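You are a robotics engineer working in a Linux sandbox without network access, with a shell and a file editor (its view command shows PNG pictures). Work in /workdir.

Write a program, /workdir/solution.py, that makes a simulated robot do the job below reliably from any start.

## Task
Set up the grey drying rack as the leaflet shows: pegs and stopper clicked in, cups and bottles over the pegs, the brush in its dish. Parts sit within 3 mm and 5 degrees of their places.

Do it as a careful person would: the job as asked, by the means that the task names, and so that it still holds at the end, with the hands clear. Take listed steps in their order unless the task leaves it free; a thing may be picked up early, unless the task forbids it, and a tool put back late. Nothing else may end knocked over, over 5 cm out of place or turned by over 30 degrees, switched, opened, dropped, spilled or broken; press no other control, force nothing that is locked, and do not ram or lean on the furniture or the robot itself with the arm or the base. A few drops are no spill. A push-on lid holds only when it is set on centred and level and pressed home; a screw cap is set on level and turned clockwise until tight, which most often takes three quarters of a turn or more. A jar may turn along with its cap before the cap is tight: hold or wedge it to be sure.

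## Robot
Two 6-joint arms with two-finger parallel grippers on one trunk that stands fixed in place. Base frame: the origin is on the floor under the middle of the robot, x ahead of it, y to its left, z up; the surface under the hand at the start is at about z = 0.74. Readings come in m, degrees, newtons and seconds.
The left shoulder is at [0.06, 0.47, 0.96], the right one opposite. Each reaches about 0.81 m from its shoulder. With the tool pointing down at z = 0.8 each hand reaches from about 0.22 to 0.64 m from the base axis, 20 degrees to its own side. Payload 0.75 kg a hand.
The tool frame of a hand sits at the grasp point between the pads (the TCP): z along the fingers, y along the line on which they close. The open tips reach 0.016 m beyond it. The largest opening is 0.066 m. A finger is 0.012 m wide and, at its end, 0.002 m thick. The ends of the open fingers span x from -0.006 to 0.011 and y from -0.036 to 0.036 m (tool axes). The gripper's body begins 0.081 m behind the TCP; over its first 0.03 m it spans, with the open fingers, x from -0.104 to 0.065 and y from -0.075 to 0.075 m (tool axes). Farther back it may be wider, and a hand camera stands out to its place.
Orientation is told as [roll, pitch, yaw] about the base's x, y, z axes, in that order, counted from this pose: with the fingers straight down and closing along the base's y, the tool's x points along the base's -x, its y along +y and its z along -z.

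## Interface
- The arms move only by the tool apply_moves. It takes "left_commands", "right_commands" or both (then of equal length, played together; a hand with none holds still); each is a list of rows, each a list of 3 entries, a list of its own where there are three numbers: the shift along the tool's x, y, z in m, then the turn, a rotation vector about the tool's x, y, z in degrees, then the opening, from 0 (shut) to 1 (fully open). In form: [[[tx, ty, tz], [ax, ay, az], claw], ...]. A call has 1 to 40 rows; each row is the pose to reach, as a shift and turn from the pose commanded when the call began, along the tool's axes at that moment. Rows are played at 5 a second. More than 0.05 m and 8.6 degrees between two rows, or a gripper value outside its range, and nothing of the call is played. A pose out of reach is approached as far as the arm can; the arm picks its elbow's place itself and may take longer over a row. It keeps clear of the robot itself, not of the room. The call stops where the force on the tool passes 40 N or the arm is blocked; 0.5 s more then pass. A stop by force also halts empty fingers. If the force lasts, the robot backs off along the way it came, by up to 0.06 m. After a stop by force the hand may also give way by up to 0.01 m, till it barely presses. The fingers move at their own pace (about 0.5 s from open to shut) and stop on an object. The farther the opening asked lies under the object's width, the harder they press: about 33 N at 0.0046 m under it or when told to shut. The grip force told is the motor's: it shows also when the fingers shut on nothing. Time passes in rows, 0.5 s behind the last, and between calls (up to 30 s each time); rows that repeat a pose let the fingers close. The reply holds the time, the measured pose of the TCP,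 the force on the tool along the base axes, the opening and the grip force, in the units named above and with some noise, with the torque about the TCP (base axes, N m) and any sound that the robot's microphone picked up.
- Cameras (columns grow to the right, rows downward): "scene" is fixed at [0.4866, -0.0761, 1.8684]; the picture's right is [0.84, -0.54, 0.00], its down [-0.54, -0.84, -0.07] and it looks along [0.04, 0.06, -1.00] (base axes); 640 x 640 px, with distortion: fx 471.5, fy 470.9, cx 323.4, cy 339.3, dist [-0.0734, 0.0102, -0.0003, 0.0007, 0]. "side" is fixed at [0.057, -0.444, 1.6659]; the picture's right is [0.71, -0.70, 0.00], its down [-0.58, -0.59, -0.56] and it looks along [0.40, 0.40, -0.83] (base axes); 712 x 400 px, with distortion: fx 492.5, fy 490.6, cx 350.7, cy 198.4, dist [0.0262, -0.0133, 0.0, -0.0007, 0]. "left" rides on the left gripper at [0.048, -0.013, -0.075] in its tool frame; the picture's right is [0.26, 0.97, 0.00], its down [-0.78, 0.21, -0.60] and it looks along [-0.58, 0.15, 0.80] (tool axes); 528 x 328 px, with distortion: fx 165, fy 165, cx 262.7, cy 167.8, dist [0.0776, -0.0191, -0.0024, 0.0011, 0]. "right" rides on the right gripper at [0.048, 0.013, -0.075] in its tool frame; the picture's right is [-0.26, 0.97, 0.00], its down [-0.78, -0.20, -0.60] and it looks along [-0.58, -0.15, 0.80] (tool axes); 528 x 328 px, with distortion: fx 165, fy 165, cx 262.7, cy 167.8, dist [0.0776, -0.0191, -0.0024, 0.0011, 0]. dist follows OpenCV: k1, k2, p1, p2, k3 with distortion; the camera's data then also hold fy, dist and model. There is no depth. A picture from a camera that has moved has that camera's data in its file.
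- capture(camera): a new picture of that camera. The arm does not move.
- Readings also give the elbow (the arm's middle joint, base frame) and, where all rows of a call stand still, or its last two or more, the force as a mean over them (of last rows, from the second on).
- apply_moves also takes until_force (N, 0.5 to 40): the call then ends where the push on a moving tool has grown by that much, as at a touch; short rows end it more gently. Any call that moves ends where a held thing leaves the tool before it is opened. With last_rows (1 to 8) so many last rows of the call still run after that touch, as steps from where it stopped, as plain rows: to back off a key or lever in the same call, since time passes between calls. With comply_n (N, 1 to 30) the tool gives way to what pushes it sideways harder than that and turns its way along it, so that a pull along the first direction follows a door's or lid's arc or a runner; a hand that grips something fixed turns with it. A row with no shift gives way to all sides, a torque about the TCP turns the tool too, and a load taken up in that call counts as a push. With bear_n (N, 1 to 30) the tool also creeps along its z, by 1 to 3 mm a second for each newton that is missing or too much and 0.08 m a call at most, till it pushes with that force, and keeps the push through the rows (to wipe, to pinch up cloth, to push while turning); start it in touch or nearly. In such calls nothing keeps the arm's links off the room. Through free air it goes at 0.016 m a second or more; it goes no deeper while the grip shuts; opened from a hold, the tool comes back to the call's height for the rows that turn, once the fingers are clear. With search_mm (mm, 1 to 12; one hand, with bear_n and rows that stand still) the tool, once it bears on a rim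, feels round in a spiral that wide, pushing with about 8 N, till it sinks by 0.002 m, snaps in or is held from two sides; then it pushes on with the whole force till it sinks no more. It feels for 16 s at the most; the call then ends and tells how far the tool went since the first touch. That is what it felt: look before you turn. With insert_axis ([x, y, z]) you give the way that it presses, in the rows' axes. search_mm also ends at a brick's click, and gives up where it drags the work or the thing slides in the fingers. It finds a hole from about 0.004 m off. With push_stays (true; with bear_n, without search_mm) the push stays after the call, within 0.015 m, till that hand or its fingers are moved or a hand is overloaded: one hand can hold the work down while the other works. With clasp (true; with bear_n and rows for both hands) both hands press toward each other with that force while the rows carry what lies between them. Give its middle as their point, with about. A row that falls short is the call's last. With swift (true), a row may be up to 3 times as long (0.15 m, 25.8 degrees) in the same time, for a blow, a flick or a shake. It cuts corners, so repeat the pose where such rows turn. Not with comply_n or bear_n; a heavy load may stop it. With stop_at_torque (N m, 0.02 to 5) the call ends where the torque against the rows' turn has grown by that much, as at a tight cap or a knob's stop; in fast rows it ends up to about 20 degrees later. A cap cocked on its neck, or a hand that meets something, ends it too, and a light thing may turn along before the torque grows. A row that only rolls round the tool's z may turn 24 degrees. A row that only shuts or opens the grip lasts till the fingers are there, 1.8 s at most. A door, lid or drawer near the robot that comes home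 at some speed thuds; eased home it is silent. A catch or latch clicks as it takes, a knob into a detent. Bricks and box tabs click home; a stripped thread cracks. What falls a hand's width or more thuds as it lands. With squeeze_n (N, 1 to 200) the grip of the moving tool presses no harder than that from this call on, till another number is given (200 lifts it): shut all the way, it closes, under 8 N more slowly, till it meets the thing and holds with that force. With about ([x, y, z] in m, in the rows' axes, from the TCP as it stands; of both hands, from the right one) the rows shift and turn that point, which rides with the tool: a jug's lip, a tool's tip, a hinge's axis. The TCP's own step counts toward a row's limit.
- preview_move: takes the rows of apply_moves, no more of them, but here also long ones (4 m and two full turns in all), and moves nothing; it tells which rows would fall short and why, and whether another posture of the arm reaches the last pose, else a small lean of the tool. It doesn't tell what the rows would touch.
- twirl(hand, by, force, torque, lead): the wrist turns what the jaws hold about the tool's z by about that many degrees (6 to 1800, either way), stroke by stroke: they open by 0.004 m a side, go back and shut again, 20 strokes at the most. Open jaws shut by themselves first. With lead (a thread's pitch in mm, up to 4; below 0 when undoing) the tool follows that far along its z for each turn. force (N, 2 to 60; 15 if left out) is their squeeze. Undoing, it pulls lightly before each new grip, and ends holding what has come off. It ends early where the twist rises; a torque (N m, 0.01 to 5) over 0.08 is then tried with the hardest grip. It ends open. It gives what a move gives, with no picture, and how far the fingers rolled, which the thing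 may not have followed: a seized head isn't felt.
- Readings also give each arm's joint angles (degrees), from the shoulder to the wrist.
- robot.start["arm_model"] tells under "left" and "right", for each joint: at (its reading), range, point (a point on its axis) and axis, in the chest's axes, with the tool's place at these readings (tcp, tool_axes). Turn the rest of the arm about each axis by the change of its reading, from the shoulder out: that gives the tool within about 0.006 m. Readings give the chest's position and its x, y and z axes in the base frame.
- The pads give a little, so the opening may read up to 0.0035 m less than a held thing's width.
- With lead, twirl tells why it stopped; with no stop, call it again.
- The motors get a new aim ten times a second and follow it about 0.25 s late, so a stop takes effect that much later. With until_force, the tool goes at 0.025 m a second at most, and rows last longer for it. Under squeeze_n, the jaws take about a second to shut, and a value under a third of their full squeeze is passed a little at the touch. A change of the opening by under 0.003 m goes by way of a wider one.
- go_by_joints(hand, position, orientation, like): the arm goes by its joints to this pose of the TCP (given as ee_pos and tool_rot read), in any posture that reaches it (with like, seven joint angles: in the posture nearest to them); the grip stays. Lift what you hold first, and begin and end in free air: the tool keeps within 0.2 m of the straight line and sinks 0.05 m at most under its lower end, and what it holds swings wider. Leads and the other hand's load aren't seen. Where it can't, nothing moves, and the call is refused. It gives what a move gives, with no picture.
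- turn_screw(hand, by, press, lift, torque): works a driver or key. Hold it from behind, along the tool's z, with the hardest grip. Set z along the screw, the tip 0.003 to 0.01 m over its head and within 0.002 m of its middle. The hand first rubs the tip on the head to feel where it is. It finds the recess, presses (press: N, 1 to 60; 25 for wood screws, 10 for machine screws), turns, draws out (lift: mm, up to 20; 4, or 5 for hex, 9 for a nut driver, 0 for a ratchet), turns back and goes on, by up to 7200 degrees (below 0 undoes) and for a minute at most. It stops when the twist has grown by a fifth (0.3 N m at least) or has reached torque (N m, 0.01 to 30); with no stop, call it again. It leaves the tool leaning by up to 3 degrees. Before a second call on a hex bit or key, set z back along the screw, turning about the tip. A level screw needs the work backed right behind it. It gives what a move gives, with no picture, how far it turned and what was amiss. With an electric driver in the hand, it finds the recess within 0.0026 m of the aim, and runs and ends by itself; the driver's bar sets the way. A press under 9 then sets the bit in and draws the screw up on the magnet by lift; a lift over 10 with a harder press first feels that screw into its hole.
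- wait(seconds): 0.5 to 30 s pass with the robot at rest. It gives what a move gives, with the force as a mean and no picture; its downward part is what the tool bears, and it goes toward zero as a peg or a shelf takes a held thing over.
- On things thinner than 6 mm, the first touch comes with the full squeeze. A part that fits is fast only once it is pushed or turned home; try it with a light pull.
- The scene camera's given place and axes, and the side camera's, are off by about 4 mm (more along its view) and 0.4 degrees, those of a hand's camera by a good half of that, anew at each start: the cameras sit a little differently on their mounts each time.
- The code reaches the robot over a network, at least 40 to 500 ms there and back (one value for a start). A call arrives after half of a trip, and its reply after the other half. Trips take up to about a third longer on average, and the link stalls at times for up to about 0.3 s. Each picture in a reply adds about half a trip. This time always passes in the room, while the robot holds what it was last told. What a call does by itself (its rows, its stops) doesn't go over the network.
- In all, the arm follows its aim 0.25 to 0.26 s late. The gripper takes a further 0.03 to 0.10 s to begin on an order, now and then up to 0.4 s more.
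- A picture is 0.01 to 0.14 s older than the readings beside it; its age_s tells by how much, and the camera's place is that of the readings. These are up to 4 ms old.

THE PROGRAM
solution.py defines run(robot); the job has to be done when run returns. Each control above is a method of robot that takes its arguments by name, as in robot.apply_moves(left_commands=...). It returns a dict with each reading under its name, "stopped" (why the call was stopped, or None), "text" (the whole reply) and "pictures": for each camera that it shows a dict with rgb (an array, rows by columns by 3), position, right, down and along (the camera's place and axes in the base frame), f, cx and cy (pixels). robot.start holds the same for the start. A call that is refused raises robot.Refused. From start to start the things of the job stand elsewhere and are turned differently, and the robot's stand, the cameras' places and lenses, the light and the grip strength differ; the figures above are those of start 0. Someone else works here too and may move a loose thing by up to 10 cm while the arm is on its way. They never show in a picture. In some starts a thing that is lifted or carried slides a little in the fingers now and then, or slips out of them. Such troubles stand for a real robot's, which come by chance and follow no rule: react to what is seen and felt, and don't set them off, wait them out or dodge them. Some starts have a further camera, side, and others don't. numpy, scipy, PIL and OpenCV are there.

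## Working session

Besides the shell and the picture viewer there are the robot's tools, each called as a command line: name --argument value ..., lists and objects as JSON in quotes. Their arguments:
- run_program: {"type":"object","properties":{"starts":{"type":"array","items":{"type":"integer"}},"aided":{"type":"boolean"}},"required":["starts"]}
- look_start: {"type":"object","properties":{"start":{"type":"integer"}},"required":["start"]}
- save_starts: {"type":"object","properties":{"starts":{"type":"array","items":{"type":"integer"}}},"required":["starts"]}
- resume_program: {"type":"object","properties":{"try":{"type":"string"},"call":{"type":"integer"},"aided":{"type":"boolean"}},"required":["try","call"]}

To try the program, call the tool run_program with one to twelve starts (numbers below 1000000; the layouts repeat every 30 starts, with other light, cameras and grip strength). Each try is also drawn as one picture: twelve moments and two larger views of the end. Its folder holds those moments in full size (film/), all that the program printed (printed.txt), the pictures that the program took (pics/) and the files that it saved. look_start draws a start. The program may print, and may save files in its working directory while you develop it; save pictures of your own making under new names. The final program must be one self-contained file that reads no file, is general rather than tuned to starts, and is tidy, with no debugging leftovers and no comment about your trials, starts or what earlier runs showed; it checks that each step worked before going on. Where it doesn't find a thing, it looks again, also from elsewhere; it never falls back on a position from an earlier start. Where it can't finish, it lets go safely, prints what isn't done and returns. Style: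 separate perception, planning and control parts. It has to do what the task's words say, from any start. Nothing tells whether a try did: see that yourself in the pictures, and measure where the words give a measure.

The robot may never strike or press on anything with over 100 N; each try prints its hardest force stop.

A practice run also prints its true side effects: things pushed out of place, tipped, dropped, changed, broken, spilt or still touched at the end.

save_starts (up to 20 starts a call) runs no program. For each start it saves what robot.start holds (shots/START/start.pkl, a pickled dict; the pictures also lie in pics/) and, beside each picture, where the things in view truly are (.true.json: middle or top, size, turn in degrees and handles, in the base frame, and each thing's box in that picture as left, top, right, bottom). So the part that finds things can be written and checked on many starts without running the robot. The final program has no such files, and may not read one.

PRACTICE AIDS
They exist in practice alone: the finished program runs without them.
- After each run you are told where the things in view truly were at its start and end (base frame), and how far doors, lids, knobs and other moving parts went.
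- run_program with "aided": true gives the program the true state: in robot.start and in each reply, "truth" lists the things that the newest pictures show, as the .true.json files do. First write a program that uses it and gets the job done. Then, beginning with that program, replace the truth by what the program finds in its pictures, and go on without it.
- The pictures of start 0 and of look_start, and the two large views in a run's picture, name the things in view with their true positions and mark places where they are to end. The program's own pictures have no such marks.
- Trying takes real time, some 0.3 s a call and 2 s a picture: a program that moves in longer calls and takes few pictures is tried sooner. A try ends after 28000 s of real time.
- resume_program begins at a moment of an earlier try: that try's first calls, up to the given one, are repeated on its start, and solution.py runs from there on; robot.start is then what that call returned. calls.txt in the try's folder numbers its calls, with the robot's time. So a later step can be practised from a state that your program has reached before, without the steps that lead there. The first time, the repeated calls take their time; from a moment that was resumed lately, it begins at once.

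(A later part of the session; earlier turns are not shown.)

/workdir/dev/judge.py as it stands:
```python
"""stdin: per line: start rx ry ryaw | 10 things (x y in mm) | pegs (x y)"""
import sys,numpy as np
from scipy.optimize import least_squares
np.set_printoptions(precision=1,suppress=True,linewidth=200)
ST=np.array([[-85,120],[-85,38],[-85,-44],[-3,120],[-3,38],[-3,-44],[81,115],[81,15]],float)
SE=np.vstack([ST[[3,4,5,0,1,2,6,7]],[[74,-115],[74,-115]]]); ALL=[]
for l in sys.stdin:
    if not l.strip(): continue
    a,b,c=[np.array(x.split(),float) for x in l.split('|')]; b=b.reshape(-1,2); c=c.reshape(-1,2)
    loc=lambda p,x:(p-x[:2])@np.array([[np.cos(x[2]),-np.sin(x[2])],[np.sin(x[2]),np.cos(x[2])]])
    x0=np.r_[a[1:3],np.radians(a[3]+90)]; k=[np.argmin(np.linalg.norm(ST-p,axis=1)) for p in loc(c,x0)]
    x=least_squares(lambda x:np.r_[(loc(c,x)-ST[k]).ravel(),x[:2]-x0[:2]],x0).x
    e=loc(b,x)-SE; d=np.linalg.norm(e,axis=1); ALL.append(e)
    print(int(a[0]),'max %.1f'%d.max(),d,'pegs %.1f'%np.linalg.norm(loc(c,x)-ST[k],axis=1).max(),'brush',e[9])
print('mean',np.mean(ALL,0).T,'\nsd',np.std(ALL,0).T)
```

View /workdir/tmp/m.png

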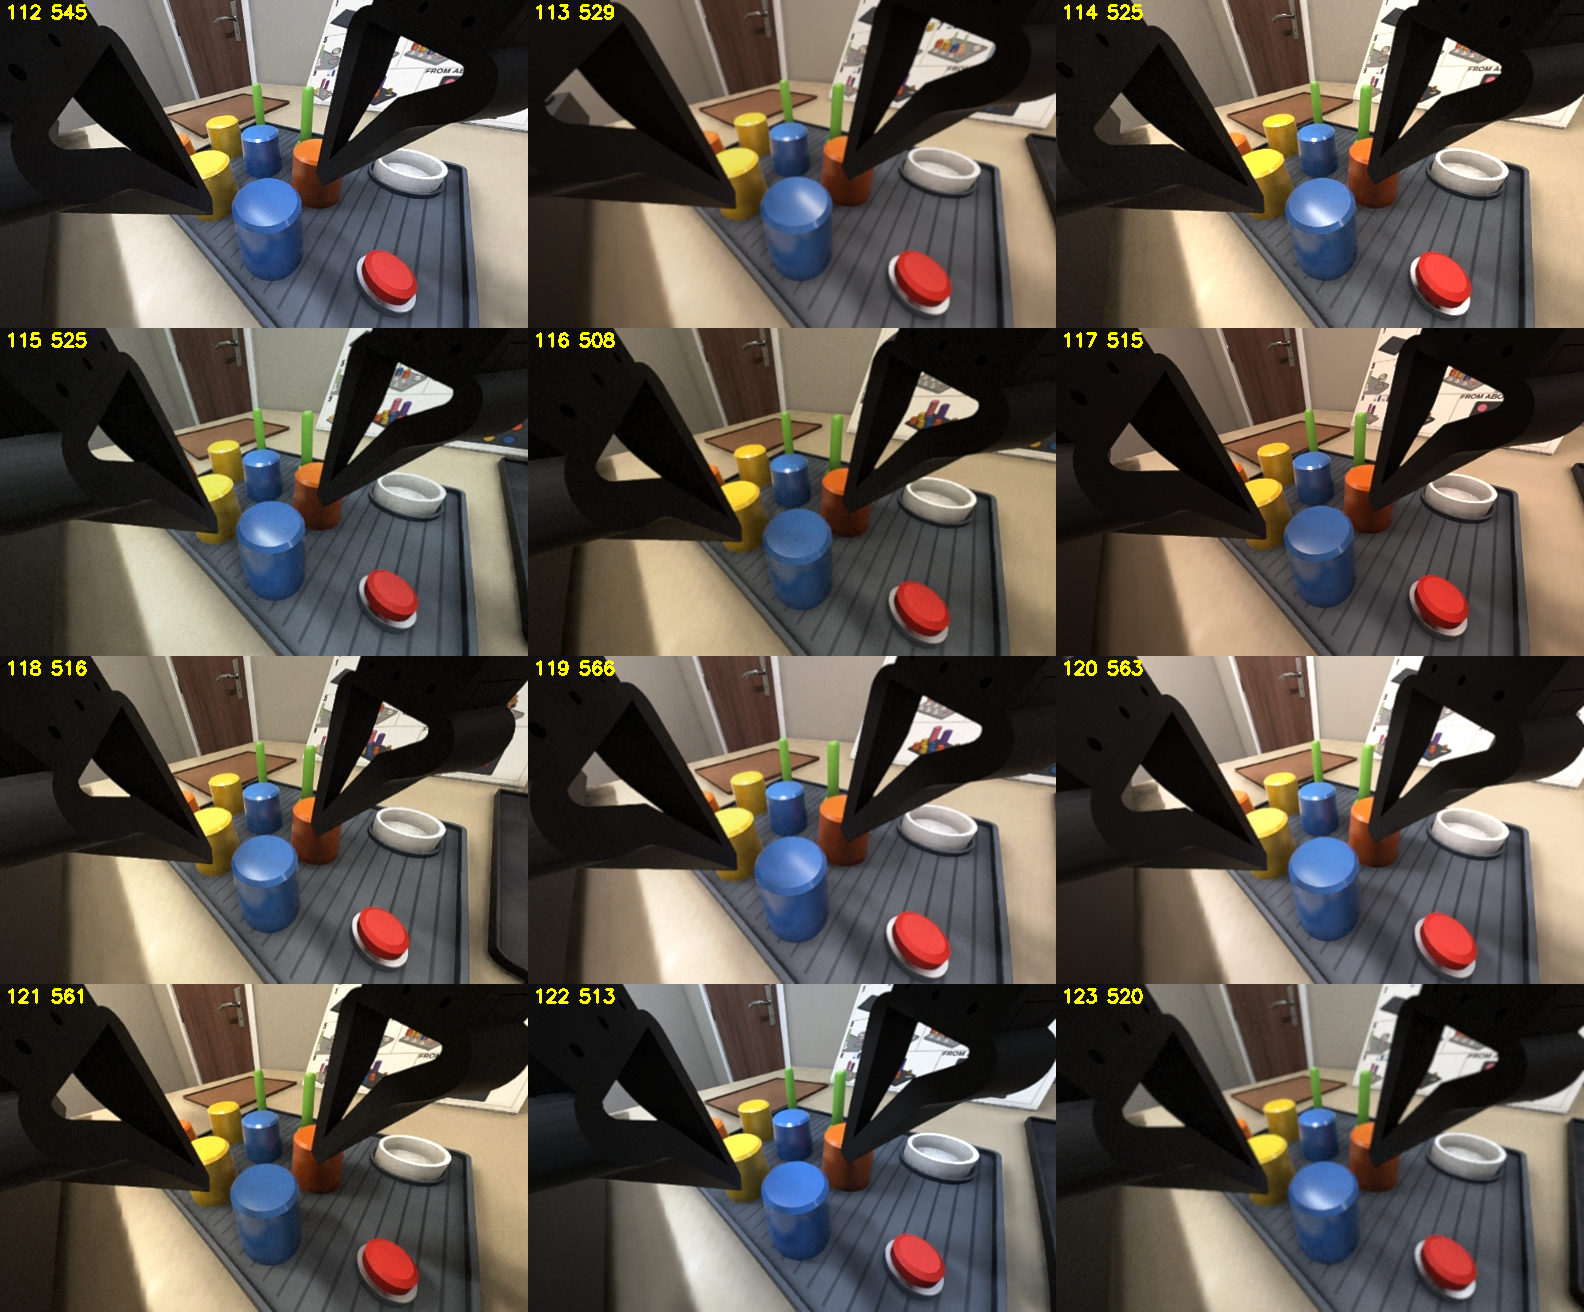

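run_program --starts '[1024,2015,3006,4027,5018,6009,71234,82345,93456,104567,215678,326789]' --aided false

```text
start 1024: the program ran to its end; ended at 934 s after 583 calls; force stops 0; side effects: none; picture: runs/021_start1024/film.png
truly, at the start (base frame, m): grey drying rack middle [0.568, 0.017, 0.753], turned -86.0 degrees; yellow espresso cup middle [0.432, -0.34, 0.772], turned -95.0 degrees; blue espresso cup middle [0.425, -0.423, 0.772], turned -95.0 degrees; orange espresso cup middle [0.439, -0.258, 0.772], turned -95.0 degrees; orange espresso cup middle [0.525, -0.265, 0.772], turned -95.0 degrees; yellow espresso cup middle [0.518, -0.348, 0.772], turned -95.0 degrees; blue espresso cup middle [0.51, -0.43, 0.772], turned -95.0 degrees; pink drinking bottle middle [0.634, -0.418, 0.814], turned -95.0 degrees; purple drinking bottle middle [0.644, -0.298, 0.814], turned -95.0 degrees; white brush dish middle [0.594, 0.299, 0.756], turned -86.0 degrees; round pot brush middle [0.579, 0.444, 0.777], turned -86.0 degrees; short white peg middle [0.429, 0.442, 0.766], turned -86.0 degrees; short white peg middle [0.434, 0.364, 0.766], turned -86.0 degrees; short white peg middle [0.44, 0.286, 0.766], turned -86.0 degrees; short white peg middle [0.501, 0.446, 0.766], turned -86.0 degrees; short white peg middle [0.506, 0.369, 0.766], turned -86.0 degrees
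truly, at the end (base frame, m): grey drying rack middle [0.393, 0.011, 0.753], turned -85.0 degrees; yellow espresso cup middle [0.382, 0.131, 0.782], turned -82.0 degrees; blue espresso cup middle [0.389, 0.048, 0.782], turned -44.0 degrees; orange espresso cup middle [0.395, -0.034, 0.782], turned -71.0 degrees; orange espresso cup middle [0.3, 0.124, 0.782], turned -81.0 degrees; yellow espresso cup middle [0.306, 0.041, 0.782], turned -77.0 degrees; blue espresso cup middle [0.313, -0.04, 0.782], turned -41.0 degrees; pink drinking bottle middle [0.467, 0.133, 0.824], turned -14.0 degrees; purple drinking bottle middle [0.474, 0.033, 0.824], turned -62.0 degrees; white brush dish middle [0.478, -0.097, 0.766], turned -154.0 degrees; round pot brush middle [0.479, -0.098, 0.791], turned -171.0 degrees; short white peg middle [0.395, -0.033, 0.777], turned -135.0 degrees; short white peg middle [0.313, -0.04, 0.776], turned -128.0 degrees; short white peg middle [0.388, 0.049, 0.776], turned -114.0 degrees; short white peg middle [0.307, 0.042, 0.776], turned -161.0 degrees; short white peg middle [0.381, 0.13, 0.776], turned -120.0 degrees
Trying again, because the right arm has stopped (stopped in row 7 (right hand): the held thing left the tool; the commanded pose is now the measured one).

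start 2015: the program ran to its end; ended at 909 s after 554 calls; force stops 0; side effects: none; picture: runs/021_start2015/film.png
truly, at the start (base frame, m): grey drying rack middle [0.531, 0.005, 0.753], turned -87.0 degrees; yellow espresso cup middle [0.472, -0.348, 0.772], turned -93.0 degrees; blue espresso cup middle [0.467, -0.431, 0.772], turned -93.0 degrees; orange espresso cup middle [0.476, -0.265, 0.772], turned -93.0 degrees; orange espresso cup middle [0.562, -0.27, 0.772], turned -93.0 degrees; yellow espresso cup middle [0.557, -0.353, 0.772], turned -93.0 degrees; blue espresso cup middle [0.553, -0.436, 0.772], turned -93.0 degrees; pink drinking bottle middle [0.676, -0.42, 0.814], turned -93.0 degrees; purple drinking bottle middle [0.683, -0.3, 0.814], turned -93.0 degrees; white brush dish middle [0.584, 0.301, 0.756], turned -93.0 degrees; round pot brush middle [0.588, 0.446, 0.777], turned -93.0 degrees; short white peg middle [0.439, 0.463, 0.766], turned -93.0 degrees; short white peg middle [0.434, 0.385, 0.766], turned -93.0 degrees; short white peg middle [0.429, 0.307, 0.766], turned -93.0 degrees; short white peg middle [0.51, 0.459, 0.766], turned -93.0 degrees; short white peg middle [0.506, 0.381, 0.766], turned -93.0 degrees
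truly, at the end (base frame, m): grey drying rack middle [0.38, -0.001, 0.753], turned -87.0 degrees; yellow espresso cup middle [0.373, 0.119, 0.782], turned -93.0 degrees; blue espresso cup middle [0.375, 0.037, 0.782], turned -40.0 degrees; orange espresso cup middle [0.379, -0.046, 0.782], turned -66.0 degrees; orange espresso cup middle [0.289, 0.115, 0.782], turned -76.0 degrees; yellow espresso cup middle [0.294, 0.032, 0.782], turned -86.0 degrees; blue espresso cup middle [0.298, -0.049, 0.782], turned -37.0 degrees; pink drinking bottle middle [0.456, 0.118, 0.824], turned -26.0 degrees; purple drinking bottle middle [0.461, 0.018, 0.824], turned -57.0 degrees; white brush dish middle [0.46, -0.112, 0.766], turned -161.0 degrees; round pot brush middle [0.46, -0.113, 0.791], turned -174.0 degrees; short white peg middle [0.376, 0.037, 0.776], turned -153.0 degrees; short white peg middle [0.298, -0.048, 0.777], turned -145.0 degrees; short white peg middle [0.38, -0.045, 0.776], turned -128.0 degrees; short white peg middle [0.29, 0.115, 0.776], turned -150.0 degrees; short white peg middle [0.372, 0.119, 0.776], turned -131.0 degrees

start 3006: the program ran to its end; ended at 1054 s after 560 calls; force stops 0; side effects: none; picture: runs/021_start3006/film.png
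truly, at the start (base frame, m): grey drying rack middle [0.525, 0.012, 0.753], turned -95.0 degrees; yellow espresso cup middle [0.43, -0.313, 0.772], turned -90.0 degrees; blue espresso cup middle [0.431, -0.396, 0.772], turned -90.0 degrees; orange espresso cup middle [0.429, -0.23, 0.772], turned -90.0 degrees; orange espresso cup middle [0.515, -0.23, 0.772], turned -90.0 degrees; yellow espresso cup middle [0.516, -0.313, 0.772], turned -90.0 degrees; blue espresso cup middle [0.517, -0.396, 0.772], turned -90.0 degrees; pink drinking bottle middle [0.638, -0.372, 0.814], turned -90.0 degrees; purple drinking bottle middle [0.637, -0.252, 0.814], turned -90.0 degrees; white brush dish middle [0.59, 0.257, 0.756], turned -90.0 degrees; round pot brush middle [0.585, 0.402, 0.777], turned -90.0 degrees; short white peg middle [0.435, 0.41, 0.766], turned -90.0 degrees; short white peg middle [0.435, 0.332, 0.766], turned -90.0 degrees; short white peg middle [0.435, 0.254, 0.766], turned -90.0 degrees; short white peg middle [0.507, 0.41, 0.766], turned -90.0 degrees; short white peg middle [0.507, 0.332, 0.766], turned -90.0 degrees
truly, at the end (base frame, m): grey drying rack middle [0.389, 0.005, 0.753], turned -86.0 degrees; yellow espresso cup middle [0.379, 0.125, 0.782], turned -80.0 degrees; blue espresso cup middle [0.384, 0.043, 0.782], turned -43.0 degrees; orange espresso cup middle [0.389, -0.038, 0.782], turned -70.0 degrees; orange espresso cup middle [0.295, 0.119, 0.782], turned -79.0 degrees; yellow espresso cup middle [0.302, 0.037, 0.782], turned -74.0 degrees; blue espresso cup middle [0.307, -0.044, 0.782], turned -39.0 degrees; pink drinking bottle middle [0.464, 0.127, 0.824], turned -58.0 degrees; purple drinking bottle middle [0.469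, 0.026, 0.824], turned -60.0 degrees; white brush dish middle [0.472, -0.105, 0.766], turned -155.0 degrees; round pot brush middle [0.471, -0.104, 0.791], turned -162.0 degrees; short white peg middle [0.308, -0.044, 0.776], turned -133.0 degrees; short white peg middle [0.384, 0.043, 0.776], turned -114.0 degrees; short white peg middle [0.302, 0.038, 0.776], turned -143.0 degrees; short white peg middle [0.378, 0.125, 0.776], turned -121.0 degrees; short white peg middle [0.297, 0.119, 0.776], turned -120.0 degrees

start 4027: the program ran to its end; ended at 1131 s after 647 calls; force stops 0; side effects: none; picture: runs/021_start4027/film.png
truly, at the start (base frame, m): grey drying rack middle [0.573, 0.0, 0.753], turned -88.0 degrees; yellow espresso cup middle [0.437, -0.326, 0.772], turned -88.0 degrees; blue espresso cup middle [0.44, -0.409, 0.772], turned -88.0 degrees; orange espresso cup middle [0.433, -0.243, 0.772], turned -88.0 degrees; orange espresso cup middle [0.519, -0.24, 0.772], turned -88.0 degrees; yellow espresso cup middle [0.523, -0.323, 0.772], turned -88.0 degrees; blue espresso cup middle [0.526, -0.406, 0.772], turned -88.0 degrees; pink drinking bottle middle [0.647, -0.378, 0.814], turned -88.0 degrees; purple drinking bottle middle [0.642, -0.258, 0.814], turned -88.0 degrees; white brush dish middle [0.62, 0.286, 0.756], turned -90.0 degrees; round pot brush middle [0.614, 0.431, 0.777], turned -90.0 degrees; short white peg middle [0.464, 0.438, 0.766], turned -90.0 degrees; short white peg middle [0.464, 0.36, 0.766], turned -90.0 degrees; short white peg middle [0.465, 0.282, 0.766], turned -90.0 degrees; short white peg middle [0.536, 0.439, 0.766], turned -90.0 degrees; short white peg middle [0.536, 0.361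, 0.766], turned -90.0 degrees
truly, at the end (base frame, m): grey drying rack middle [0.395, 0.004, 0.753], turned -86.0 degrees; yellow espresso cup middle [0.385, 0.123, 0.782], turned -92.0 degrees; blue espresso cup middle [0.391, 0.042, 0.782], turned -39.0 degrees; orange espresso cup middle [0.397, -0.04, 0.782], turned -67.0 degrees; orange espresso cup middle [0.303, 0.117, 0.782], turned -77.0 degrees; yellow espresso cup middle [0.309, 0.035, 0.782], turned -71.0 degrees; blue espresso cup middle [0.315, -0.047, 0.782], turned -36.0 degrees; pink drinking bottle middle [0.468, 0.126, 0.824], turned -61.0 degrees; purple drinking bottle middle [0.476, 0.025, 0.824], turned -58.0 degrees; white brush dish middle [0.479, -0.106, 0.766], turned -156.0 degrees; round pot brush middle [0.479, -0.106, 0.791], turned -172.0 degrees; short white peg middle [0.315, -0.046, 0.776], turned -150.0 degrees; short white peg middle [0.391, 0.041, 0.776], turned -117.0 degrees; short white peg middle [0.309, 0.036, 0.776], turned -148.0 degrees; short white peg middle [0.385, 0.123, 0.776], turned -124.0 degrees; short white peg middle [0.303, 0.117, 0.776], turned -121.0 degrees
Trying again, because the stopper does not go on.

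start 5018: the program ran to its end; ended at 258 s after 129 calls; force stops 0; side effects: none; picture: runs/021_start5018/film.png
truly, at the start (base frame, m): grey drying rack middle [0.54, 0.015, 0.753], turned -91.0 degrees; yellow espresso cup middle [0.43, -0.344, 0.772], turned -94.0 degrees; blue espresso cup middle [0.425, -0.427, 0.772], turned -94.0 degrees; orange espresso cup middle [0.435, -0.261, 0.772], turned -94.0 degrees; orange espresso cup middle [0.521, -0.267, 0.772], turned -94.0 degrees; yellow espresso cup middle [0.516, -0.349, 0.772], turned -94.0 degrees; blue espresso cup middle [0.51, -0.432, 0.772], turned -94.0 degrees; pink drinking bottle middle [0.634, -0.417, 0.814], turned -94.0 degrees; purple drinking bottle middle [0.641, -0.297, 0.814], turned -94.0 degrees; white brush dish middle [0.59, 0.257, 0.756], turned -90.0 degrees; round pot brush middle [0.585, 0.402, 0.777], turned -90.0 degrees; short white peg middle [0.435, 0.41, 0.766], turned -90.0 degrees; short white peg middle [0.435, 0.332, 0.766], turned -90.0 degrees; short white peg middle [0.435, 0.254, 0.766], turned -90.0 degrees; short white peg middle [0.507, 0.41, 0.766], turned -90.0 degrees; short white peg middle [0.507, 0.332, 0.766], turned -90.0 degrees
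truly, at the end (base frame, m): grey drying rack middle [0.54, 0.015, 0.753], turned -91.0 degrees; yellow espresso cup middle [0.43, -0.344, 0.772], turned -94.0 degrees; blue espresso cup middle [0.425, -0.427, 0.772], turned -94.0 degrees; orange espresso cup middle [0.435, -0.261, 0.772], turned -94.0 degrees; orange espresso cup middle [0.521, -0.267, 0.772], turned -94.0 degrees; yellow espresso cup middle [0.516, -0.349, 0.772], turned -94.0 degrees; blue espresso cup middle [0.51, -0.432, 0.772], turned -94.0 degrees; pink drinking bottle middle [0.634, -0.417, 0.814], turned -94.0 degrees; purple drinking bottle middle [0.641, -0.297, 0.814], turned -94.0 degrees; white brush dish middle [0.315, -0.287, 0.752], turned -161.0 degrees; round pot brush middle [0.547, 0.338, 0.766], turned -28.0 degrees; short white peg middle [0.435, 0.41, 0.766], turned -90.0 degrees; short white peg middle [0.435, 0.332, 0.766], turned -90.0 degrees; short white peg middle [0.435, 0.254, 0.766], turned -90.0 degrees; short white peg middle [0.507, 0.41, 0.766], turned -90.0 degrees; short white peg middle [0.507, 0.332, 0.766], turned -90.0 degrees
Trying again, because the left arm has stopped (stopped in row 9 (left hand): the held thing left the tool; the commanded pose is now the measured one).
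Trying again, because there is no way to move the brush.
Trying again, because there is no way to move the brush.
Trying again, because there is no way to move the brush.
Trying again, because there is no way to move the brush.
Stopped, because there is no way to move the brush.
Not done: short peg, short peg, short peg, short peg, short peg, short peg, tall peg, tall peg, stopper, dish, yellow cup, blue cup, orange cup, orange cup, yellow cup, blue cup, brush, pink bottle, purple bottle

start 6009: the program ran to its end; ended at 1074 s after 597 calls; force stops 0; side effects: none; picture: runs/021_start6009/film.png
truly, at the start (base frame, m): grey drying rack middle [0.574, -0.005, 0.753], turned -90.0 degrees; yellow espresso cup middle [0.448, -0.347, 0.772], turned -91.0 degrees; blue espresso cup middle [0.446, -0.43, 0.772], turned -91.0 degrees; orange espresso cup middle [0.449, -0.264, 0.772], turned -91.0 degrees; orange espresso cup middle [0.535, -0.266, 0.772], turned -91.0 degrees; yellow espresso cup middle [0.533, -0.349, 0.772], turned -91.0 degrees; blue espresso cup middle [0.532, -0.432, 0.772], turned -91.0 degrees; pink drinking bottle middle [0.655, -0.411, 0.814], turned -91.0 degrees; purple drinking bottle middle [0.656, -0.291, 0.814], turned -91.0 degrees; white brush dish middle [0.59, 0.298, 0.756], turned -93.0 degrees; round pot brush middle [0.592, 0.443, 0.777], turned -93.0 degrees; short white peg middle [0.443, 0.459, 0.766], turned -93.0 degrees; short white peg middle [0.439, 0.381, 0.766], turned -93.0 degrees; short white peg middle [0.435, 0.304, 0.766], turned -93.0 degrees; short white peg middle [0.515, 0.456, 0.766], turned -93.0 degrees; short white peg middle [0.511, 0.378, 0.766], turned -93.0 degrees
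truly, at the end (base frame, m): grey drying rack middle [0.387, 0.003, 0.753], turned -86.0 degrees; yellow espresso cup middle [0.376, 0.122, 0.782], turned -91.0 degrees; blue espresso cup middle [0.382, 0.041, 0.782], turned -41.0 degrees; orange espresso cup middle [0.388, -0.041, 0.782], turned -66.0 degrees; orange espresso cup middle [0.294, 0.117, 0.782], turned -76.0 degrees; yellow espresso cup middle [0.299, 0.034, 0.782], turned -70.0 degrees; blue espresso cup middle [0.305, -0.047, 0.782], turned -36.0 degrees; pink drinking bottle middle [0.46, 0.123, 0.824], turned -26.0 degrees; purple drinking bottle middle [0.467, 0.024, 0.824], turned -57.0 degrees; white brush dish middle [0.469, -0.107, 0.766], turned -153.0 degrees; round pot brush middle [0.469, -0.107, 0.791], turned -174.0 degrees; short white peg middle [0.382, 0.041, 0.777], turned -157.0 degrees; short white peg middle [0.306, -0.047, 0.776], turned -141.0 degrees; short white peg middle [0.388, -0.041, 0.777], turned -122.0 degrees; short white peg middle [0.294, 0.117, 0.777], turned -148.0 degrees; short white peg middle [0.376, 0.122, 0.776], turned -130.0 degrees
Trying again, because the stopper is not where it was.

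start 71234: the program ran to its end; ended at 1067 s after 586 calls; force stops 0; side effects: none; picture: runs/021_start71234/film.png
truly, at the start (base frame, m): grey drying rack middle [0.52, 0.013, 0.753], turned -92.0 degrees; yellow espresso cup middle [0.424, -0.321, 0.772], turned -95.0 degrees; blue espresso cup middle [0.416, -0.404, 0.772], turned -95.0 degrees; orange espresso cup middle [0.431, -0.239, 0.772], turned -95.0 degrees; orange espresso cup middle [0.517, -0.246, 0.772], turned -95.0 degrees; yellow espresso cup middle [0.509, -0.329, 0.772], turned -95.0 degrees; blue espresso cup middle [0.502, -0.412, 0.772], turned -95.0 degrees; pink drinking bottle middle [0.626, -0.4, 0.814], turned -95.0 degrees; purple drinking bottle middle [0.636, -0.28, 0.814], turned -95.0 degrees; white brush dish middle [0.59, 0.257, 0.756], turned -90.0 degrees; round pot brush middle [0.585, 0.402, 0.777], turned -90.0 degrees; short white peg middle [0.435, 0.41, 0.766], turned -90.0 degrees; short white peg middle [0.435, 0.332, 0.766], turned -90.0 degrees; short white peg middle [0.435, 0.254, 0.766], turned -90.0 degrees; short white peg middle [0.507, 0.41, 0.766], turned -90.0 degrees; short white peg middle [0.507, 0.332, 0.766], turned -90.0 degrees
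truly, at the end (base frame, m): grey drying rack middle [0.375, 0.002, 0.753], turned -86.0 degrees; yellow espresso cup middle [0.365, 0.121, 0.782], turned -84.0 degrees; blue espresso cup middle [0.371, 0.04, 0.782], turned -47.0 degrees; orange espresso cup middle [0.376, -0.041, 0.782], turned -73.0 degrees; orange espresso cup middle [0.282, 0.116, 0.782], turned -67.0 degrees; yellow espresso cup middle [0.287, 0.034, 0.782], turned -80.0 degrees; blue espresso cup middle [0.294, -0.048, 0.782], turned -42.0 degrees; pink drinking bottle middle [0.449, 0.123, 0.824], turned -75.0 degrees; purple drinking bottle middle [0.456, 0.024, 0.824], turned -63.0 degrees; white brush dish middle [0.459, -0.107, 0.766], turned -154.0 degrees; round pot brush middle [0.458, -0.108, 0.791], turned -167.0 degrees; short white peg middle [0.371, 0.04, 0.776], turned -133.0 degrees; short white peg middle [0.295, -0.047, 0.776], turned -136.0 degrees; short white peg middle [0.376, -0.042, 0.776], turned -115.0 degrees; short white peg middle [0.283, 0.116, 0.776], turned -150.0 degrees; short white peg middle [0.365, 0.122, 0.776], turned -121.0 degrees

start 82345: the program ran to its end; ended at 1093 s after 629 calls; force stops 0; side effects: none; picture: runs/021_start82345/film.png
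truly, at the start (base frame, m): grey drying rack middle [0.568, 0.017, 0.753], turned -88.0 degrees; yellow espresso cup middle [0.433, -0.315, 0.772], turned -88.0 degrees; blue espresso cup middle [0.436, -0.398, 0.772], turned -88.0 degrees; orange espresso cup middle [0.431, -0.232, 0.772], turned -88.0 degrees; orange espresso cup middle [0.517, -0.23, 0.772], turned -88.0 degrees; yellow espresso cup middle [0.519, -0.313, 0.772], turned -88.0 degrees; blue espresso cup middle [0.521, -0.396, 0.772], turned -88.0 degrees; pink drinking bottle middle [0.643, -0.369, 0.814], turned -88.0 degrees; purple drinking bottle middle [0.64, -0.249, 0.814], turned -88.0 degrees; white brush dish middle [0.59, 0.296, 0.756], turned -96.0 degrees; round pot brush middle [0.599, 0.44, 0.777], turned -96.0 degrees; short white peg middle [0.451, 0.463, 0.766], turned -96.0 degrees; short white peg middle [0.443, 0.386, 0.766], turned -96.0 degrees; short white peg middle [0.435, 0.308, 0.766], turned -96.0 degrees; short white peg middle [0.522, 0.456, 0.766], turned -96.0 degrees; short white peg middle [0.515, 0.379, 0.766], turned -96.0 degrees
truly, at the end (base frame, m): grey drying rack middle [0.389, 0.007, 0.753], turned -86.0 degrees; yellow espresso cup middle [0.376, 0.126, 0.782], turned -79.0 degrees; blue espresso cup middle [0.384, 0.043, 0.782], turned -44.0 degrees; orange espresso cup middle [0.389, -0.037, 0.782], turned -69.0 degrees; orange espresso cup middle [0.295, 0.12, 0.782], turned -78.0 degrees; yellow espresso cup middle [0.301, 0.038, 0.782], turned -73.0 degrees; blue espresso cup middle [0.308, -0.043, 0.782], turned -38.0 degrees; pink drinking bottle middle [0.46, 0.127, 0.824], turned -57.0 degrees; purple drinking bottle middle [0.468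, 0.027, 0.824], turned -59.0 degrees; white brush dish middle [0.472, -0.102, 0.766], turned -155.0 degrees; round pot brush middle [0.472, -0.103, 0.791], turned -176.0 degrees; short white peg middle [0.384, 0.044, 0.776], turned -157.0 degrees; short white peg middle [0.308, -0.044, 0.776], turned -147.0 degrees; short white peg middle [0.39, -0.037, 0.776], turned -130.0 degrees; short white peg middle [0.296, 0.12, 0.776], turned -150.0 degrees; short white peg middle [0.377, 0.127, 0.777], turned -137.0 degrees
Trying again, because the right arm has stopped (stopped in row 8 (right hand): the held thing left the tool; the commanded pose is now the measured one).

start 93456: the program ran to its end; ended at 1251 s after 624 calls; force stops 0; side effects: none; picture: runs/021_start93456/film.png
truly, at the start (base frame, m): grey drying rack middle [0.525, 0.012, 0.753], turned -95.0 degrees; yellow espresso cup middle [0.43, -0.313, 0.772], turned -90.0 degrees; blue espresso cup middle [0.431, -0.396, 0.772], turned -90.0 degrees; orange espresso cup middle [0.429, -0.23, 0.772], turned -90.0 degrees; orange espresso cup middle [0.515, -0.23, 0.772], turned -90.0 degrees; yellow espresso cup middle [0.516, -0.313, 0.772], turned -90.0 degrees; blue espresso cup middle [0.517, -0.396, 0.772], turned -90.0 degrees; pink drinking bottle middle [0.638, -0.372, 0.814], turned -90.0 degrees; purple drinking bottle middle [0.637, -0.252, 0.814], turned -90.0 degrees; white brush dish middle [0.59, 0.257, 0.756], turned -90.0 degrees; round pot brush middle [0.585, 0.402, 0.777], turned -90.0 degrees; short white peg middle [0.435, 0.41, 0.766], turned -90.0 degrees; short white peg middle [0.435, 0.332, 0.766], turned -90.0 degrees; short white peg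 middle [0.435, 0.254, 0.766], turned -90.0 degrees; short white peg middle [0.507, 0.41, 0.766], turned -90.0 degrees; short white peg middle [0.507, 0.332, 0.766], turned -90.0 degrees
truly, at the end (base frame, m): grey drying rack middle [0.382, 0.003, 0.753], turned -86.0 degrees; yellow espresso cup middle [0.372, 0.123, 0.782], turned -80.0 degrees; blue espresso cup middle [0.377, 0.042, 0.782], turned -43.0 degrees; orange espresso cup middle [0.382, -0.041, 0.782], turned -70.0 degrees; orange espresso cup middle [0.288, 0.118, 0.782], turned -79.0 degrees; yellow espresso cup middle [0.294, 0.035, 0.782], turned -73.0 degrees; blue espresso cup middle [0.3, -0.046, 0.782], turned -38.0 degrees; pink drinking bottle middle [0.455, 0.122, 0.824], turned -28.0 degrees; purple drinking bottle middle [0.461, 0.023, 0.824], turned -59.0 degrees; white brush dish middle [0.463, -0.107, 0.766], turned -154.0 degrees; round pot brush middle [0.464, -0.106, 0.791], turned -167.0 degrees; short white peg middle [0.3, -0.046, 0.777], turned -146.0 degrees; short white peg middle [0.377, 0.041, 0.777], turned -114.0 degrees; short white peg middle [0.382, -0.04, 0.777], turned -117.0 degrees; short white peg middle [0.371, 0.123, 0.777], turned -130.0 degrees; short white peg middle [0.29, 0.117, 0.776], turned -130.0 degrees
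Trying again, because the short peg is not where it was.

start 104567: the program ran to its end; ended at 967 s after 598 calls; force stops 0; side effects: none; picture: runs/021_start104567/film.png
truly, at the start (base frame, m): grey drying rack middle [0.561, 0.01, 0.753], turned -90.0 degrees; yellow espresso cup middle [0.429, -0.308, 0.772], turned -98.0 degrees; blue espresso cup middle [0.418, -0.39, 0.772], turned -98.0 degrees; orange espresso cup middle [0.44, -0.225, 0.772], turned -98.0 degrees; orange espresso cup middle [0.526, -0.237, 0.772], turned -98.0 degrees; yellow espresso cup middle [0.514, -0.319, 0.772], turned -98.0 degrees; blue espresso cup middle [0.503, -0.402, 0.772], turned -98.0 degrees; pink drinking bottle middle [0.627, -0.395, 0.814], turned -98.0 degrees; purple drinking bottle middle [0.643, -0.276, 0.814], turned -98.0 degrees; white brush dish middle [0.588, 0.245, 0.756], turned -92.0 degrees; round pot brush middle [0.586, 0.39, 0.777], turned -92.0 degrees; short white peg middle [0.437, 0.402, 0.766], turned -92.0 degrees; short white peg middle [0.435, 0.324, 0.766], turned -92.0 degrees; short white peg middle [0.433, 0.246, 0.766], turned -92.0 degrees; short white peg middle [0.509, 0.401, 0.766], turned -92.0 degrees; short white peg middle [0.507, 0.323, 0.766], turned -92.0 degrees
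truly, at the end (base frame, m): grey drying rack middle [0.386, 0.004, 0.753], turned -86.0 degrees; yellow espresso cup middle [0.376, 0.124, 0.782], turned -89.0 degrees; blue espresso cup middle [0.382, 0.042, 0.782], turned -52.0 degrees; orange espresso cup middle [0.387, -0.04, 0.782], turned -77.0 degrees; orange espresso cup middle [0.293, 0.118, 0.782], turned -71.0 degrees; yellow espresso cup middle [0.299, 0.036, 0.782], turned -66.0 degrees; blue espresso cup middle [0.305, -0.045, 0.782], turned -45.0 degrees; pink drinking bottle middle [0.46, 0.125, 0.824], turned -19.0 degrees; purple drinking bottle middle [0.468, 0.026, 0.824], turned -65.0 degrees; white brush dish middle [0.47, -0.105, 0.766], turned -154.0 degrees; round pot brush middle [0.469, -0.105, 0.791], turned -171.0 degrees; short white peg middle [0.381, 0.042, 0.776], turned -136.0 degrees; short white peg middle [0.306, -0.046, 0.776], turned -134.0 degrees; short white peg middle [0.387, -0.04, 0.776], turned -119.0 degrees; short white peg middle [0.293, 0.117, 0.776], turned -155.0 degrees; short white peg middle [0.375, 0.124, 0.777], turned -126.0 degrees

start 215678: the program ran to its end; ended at 954 s after 580 calls; force stops 0; side effects: none; picture: runs/021_start215678/film.png
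truly, at the start (base frame, m): grey drying rack middle [0.54, 0.015, 0.753], turned -91.0 degrees; yellow espresso cup middle [0.43, -0.344, 0.772], turned -94.0 degrees; blue espresso cup middle [0.425, -0.427, 0.772], turned -94.0 degrees; orange espresso cup middle [0.435, -0.261, 0.772], turned -94.0 degrees; orange espresso cup middle [0.521, -0.267, 0.772], turned -94.0 degrees; yellow espresso cup middle [0.516, -0.349, 0.772], turned -94.0 degrees; blue espresso cup middle [0.51, -0.432, 0.772], turned -94.0 degrees; pink drinking bottle middle [0.634, -0.417, 0.814], turned -94.0 degrees; purple drinking bottle middle [0.641, -0.297, 0.814], turned -94.0 degrees; white brush dish middle [0.59, 0.257, 0.756], turned -90.0 degrees; round pot brush middle [0.585, 0.402, 0.777], turned -90.0 degrees; short white peg middle [0.435, 0.41, 0.766], turned -90.0 degrees; short white peg middle [0.435, 0.332, 0.766], turned -90.0 degrees; short white peg middle [0.435, 0.254, 0.766], turned -90.0 degrees; short white peg middle [0.507, 0.41, 0.766], turned -90.0 degrees; short white peg middle [0.507, 0.332, 0.766], turned -90.0 degrees
truly, at the end (base frame, m): grey drying rack middle [0.39, 0.001, 0.753], turned -86.0 degrees; yellow espresso cup middle [0.379, 0.121, 0.782], turned -81.0 degrees; blue espresso cup middle [0.385, 0.04, 0.782], turned -43.0 degrees; orange espresso cup middle [0.392, -0.043, 0.782], turned -71.0 degrees; orange espresso cup middle [0.297, 0.115, 0.782], turned -80.0 degrees; yellow espresso cup middle [0.303, 0.033, 0.782], turned -77.0 degrees; blue espresso cup middle [0.309, -0.048, 0.782], turned -39.0 degrees; pink drinking bottle middle [0.462, 0.123, 0.824], turned -13.0 degrees; purple drinking bottle middle [0.471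, 0.022, 0.824], turned -59.0 degrees; white brush dish middle [0.473, -0.108, 0.766], turned -161.0 degrees; round pot brush middle [0.473, -0.109, 0.791], turned -168.0 degrees; short white peg middle [0.391, -0.043, 0.776], turned -132.0 degrees; short white peg middle [0.309, -0.048, 0.776], turned -138.0 degrees; short white peg middle [0.385, 0.039, 0.776], turned -112.0 degrees; short white peg middle [0.303, 0.033, 0.776], turned -143.0 degrees; short white peg middle [0.379, 0.121, 0.776], turned -121.0 degrees

start 326789: the program ran to its end; ended at 873 s after 553 calls; force stops 0; side effects: none; picture: runs/021_start326789/film.png
truly, at the start (base frame, m): grey drying rack middle [0.529, 0.01, 0.753], turned -85.0 degrees; yellow espresso cup middle [0.44, -0.325, 0.772], turned -92.0 degrees; blue espresso cup middle [0.437, -0.408, 0.772], turned -92.0 degrees; orange espresso cup middle [0.443, -0.242, 0.772], turned -92.0 degrees; orange espresso cup middle [0.529, -0.245, 0.772], turned -92.0 degrees; yellow espresso cup middle [0.526, -0.328, 0.772], turned -92.0 degrees; blue espresso cup middle [0.523, -0.411, 0.772], turned -92.0 degrees; pink drinking bottle middle [0.646, -0.392, 0.814], turned -92.0 degrees; purple drinking bottle middle [0.65, -0.272, 0.814], turned -92.0 degrees; white brush dish middle [0.583, 0.274, 0.756], turned -93.0 degrees; round pot brush middle [0.584, 0.419, 0.777], turned -93.0 degrees; short white peg middle [0.435, 0.433, 0.766], turned -93.0 degrees; short white peg middle [0.431, 0.356, 0.766], turned -93.0 degrees; short white peg middle [0.428, 0.278, 0.766], turned -93.0 degrees; short white peg middle [0.507, 0.43, 0.766], turned -93.0 degrees; short white peg middle [0.503,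 0.352, 0.766], turned -93.0 degrees
truly, at the end (base frame, m): grey drying rack middle [0.381, -0.002, 0.753], turned -87.0 degrees; yellow espresso cup middle [0.373, 0.118, 0.782], turned -81.0 degrees; blue espresso cup middle [0.377, 0.036, 0.782], turned -44.0 degrees; orange espresso cup middle [0.382, -0.046, 0.782], turned -70.0 degrees; orange espresso cup middle [0.289, 0.112, 0.782], turned -79.0 degrees; yellow espresso cup middle [0.295, 0.031, 0.782], turned -74.0 degrees; blue espresso cup middle [0.299, -0.05, 0.782], turned -39.0 degrees; pink drinking bottle middle [0.458, 0.118, 0.824], turned -59.0 degrees; purple drinking bottle middle [0.463, 0.017, 0.824], turned -57.0 degrees; white brush dish middle [0.462, -0.113, 0.766], turned -157.0 degrees; round pot brush middle [0.463, -0.113, 0.791], turned -173.0 degrees; short white peg middle [0.377, 0.036, 0.776], turned -141.0 degrees; short white peg middle [0.3, -0.05, 0.777], turned -138.0 degrees; short white peg middle [0.382, -0.046, 0.776], turned -123.0 degrees; short white peg middle [0.291, 0.113, 0.777], turned -144.0 degrees; short white peg middle [0.372, 0.118, 0.776], turned -126.0 degrees
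```

```bash
cd /workdir; python dev/judge.py <<'E'
1024 393 11 -85|382 131 389 48 395 -34 300 124 306 41 313 -40 467 133 474 33 478 -97 479 -98|395 -33 313 -40 388 49 307 42 381 130
2015 380 -1 -87|373 119 375 37 379 -46 289 115 294 32 298 -49 456 118 461 18 460 -112 460 -113|376 37 298 -48 380 -45 290 115 372 119
3006 389 5 -86|379 125 384 43 389 -38 295 119 302 37 307 -44 464 127 469 26 472 -105 471 -104|308 -44 384 43 302 38 378 125 297 119
4027 395 4 -86|385 123 391 42 397 -40 303 117 309 35 315 -47 468 126 476 25 479 -106 479 -106|315 -46 391 41 309 36 385 123 303 117
6009 387 3 -86|376 122 382 41 388 -41 294 117 299 34 305 -47 460 123 467 24 469 -107 469 -107|382 41 306 -47 388 -41 294 117 376 122
71234 375 2 -86|365 121 371 40 376 -41 282 116 287 34 294 -48 449 123 456 24 459 -107 458 -108|371 40 295 -47 376 -42 283 116 365 122
82345 389 7 -86|376 126 384 43 389 -37 295 120 301 38 308 -43 460 127 468 27 472 -102 472 -103|384 44 308 -44 390 -37 296 120 377 127
93456 382 3 -86|372 123 377 42 382 -41 288 118 294 35 300 -46 455 122 461 23 463 -107 464 -106|300 -46 377 41 382 -40 371 123 290 117
104567 386 4 -86|376 124 382 42 387 -40 293 118 299 36 305 -45 460 125 468 26 470 -105 469 -105|381 42 306 -46 387 -40 293 117 375 124
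215678 390 1 -86|379 121 385 40 392 -43 297 115 303 33 309 -48 462 123 471 22 473 -108 473 -109|391 -43 309 -48 385 39 303 33 379 121
326789 381 -2 -87|373 118 377 36 382 -46 289 112 295 31 299 -50 458 118 463 17 462 -113 463 -113|377 36 300 -50 382 -46 291 113 372 118
E
ls runs/021_start5018/pics | grep png | tr '\n' ' ' | cut -c500-; echo; sed -n '90,129p' runs/021_start5018/calls.txt | tr '\n' ';'
```

```text
1024 max 1.9 [1.1 1.3 1.  0.7 0.9 0.1 1.9 0.6 0.8 1.8] pegs 0.8 brush [ 1.6 -0.7]
2015 max 1.3 [1.  0.8 1.3 1.1 1.3 0.4 0.2 0.2 0.2 0.8] pegs 0.7 brush [ 0.1 -0.8]
3006 max 2.1 [0.6 0.1 0.8 1.6 0.6 0.6 2.1 0.4 1.2 0.4] pegs 0.6 brush [0.1 0.4]
4027 max 2.3 [0.2 0.8 0.9 0.5 0.7 1.  2.3 0.8 1.  1. ] pegs 0.6 brush [ 1.  -0.1]
6009 max 1.3 [0.5 0.3 0.3 0.4 1.3 0.9 0.6 0.3 0.9 0.9] pegs 0.5 brush [-0.6 -0.6]
71234 max 1.7 [0.8 0.5 0.8 1.1 1.7 0.6 0.5 1.3 1.3 0.6] pegs 0.8 brush [ 0.2 -0.6]
82345 max 1.6 [1.3 1.6 0.9 0.5 0.9 0.5 1.6 1.5 0.2 0.9] pegs 0.8 brush [-0.2 -0.9]
93456 max 1.6 [0.7 1.  0.3 1.6 1.1 0.3 1.5 1.2 0.7 0.7] pegs 0.8 brush [0.5 0.5]
104567 max 1.7 [1.3 1.1 0.2 0.6 0.4 1.2 1.1 1.7 0.7 0.4] pegs 0.6 brush [-0.3 -0.1]
215678 max 1.8 [0.2 1.  1.4 0.3 0.2 0.6 1.8 0.7 0.6 1. ] pegs 0.6 brush [ 0.5 -0.9]
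326789 max 1.9 [0.7 0.1 0.5 1.9 0.4 0.8 1.6 1.2 0.7 0.8] pegs 0.6 brush [ 0.6 -0.6]
mean [[ 0.4  0.3  0.1 -0.7 -0.5 -0.2  0.1  0.1  0.3  0.3]
 [-0.   0.  -0.  -0.  -0.5  0.1  0.3  0.1 -0.1 -0.4]] 
sd [[0.7 0.5 0.6 0.7 0.6 0.4 1.1 0.8 0.6 0.6]
 [0.4 0.7 0.6 0.5 0.4 0.6 1.  0.6 0.4 0.5]]
png 099_left.png 107_scene.png 108_scene.png 110_left.png 113_left.png 116_scene.png 117_scene.png 119_left.png 121_left.png 125_scene.png 126_scene.png 128_left.png 130_left.png 134_scene.png 135_scene.png 137_left.png 139_left.png 143_scene.png 144_scene.png 146_left.png 148_left.png 151_left.png 154_scene.png 

90 166.2 s capture;91 169.7 s apply_moves;92 169.8 s capture;93 172.9 s apply_moves;94 176.7 s apply_moves;95 176.8 s capture;96 178.9 s capture;97 184.2 s apply_moves;98 184.3 s capture;99 187.9 s apply_moves;100 188.0 s capture;101 191.0 s apply_moves;102 194.3 s apply_moves;103 194.5 s capture;104 196.6 s capture;105 201.8 s apply_moves;106 202.0 s capture;107 205.4 s apply_moves;108 205.6 s capture;109 208.7 s apply_moves;110 213.6 s apply_moves;111 213.8 s capture;112 216.1 s capture;113 221.8 s apply_moves;114 222.0 s capture;115 225.5 s apply_moves;116 225.7 s capture;117 228.7 s apply_moves;118 231.9 s apply_moves;119 232.1 s capture;120 234.3 s capture;121 241.6 s apply_moves;122 241.8 s capture;123 245.1 s apply_moves;124 245.2 s capture;125 248.7 s apply_moves;126 248.9 s capture;127 251.8 s apply_moves;128 257.7 s apply_moves;129 257.8 s capture;
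```

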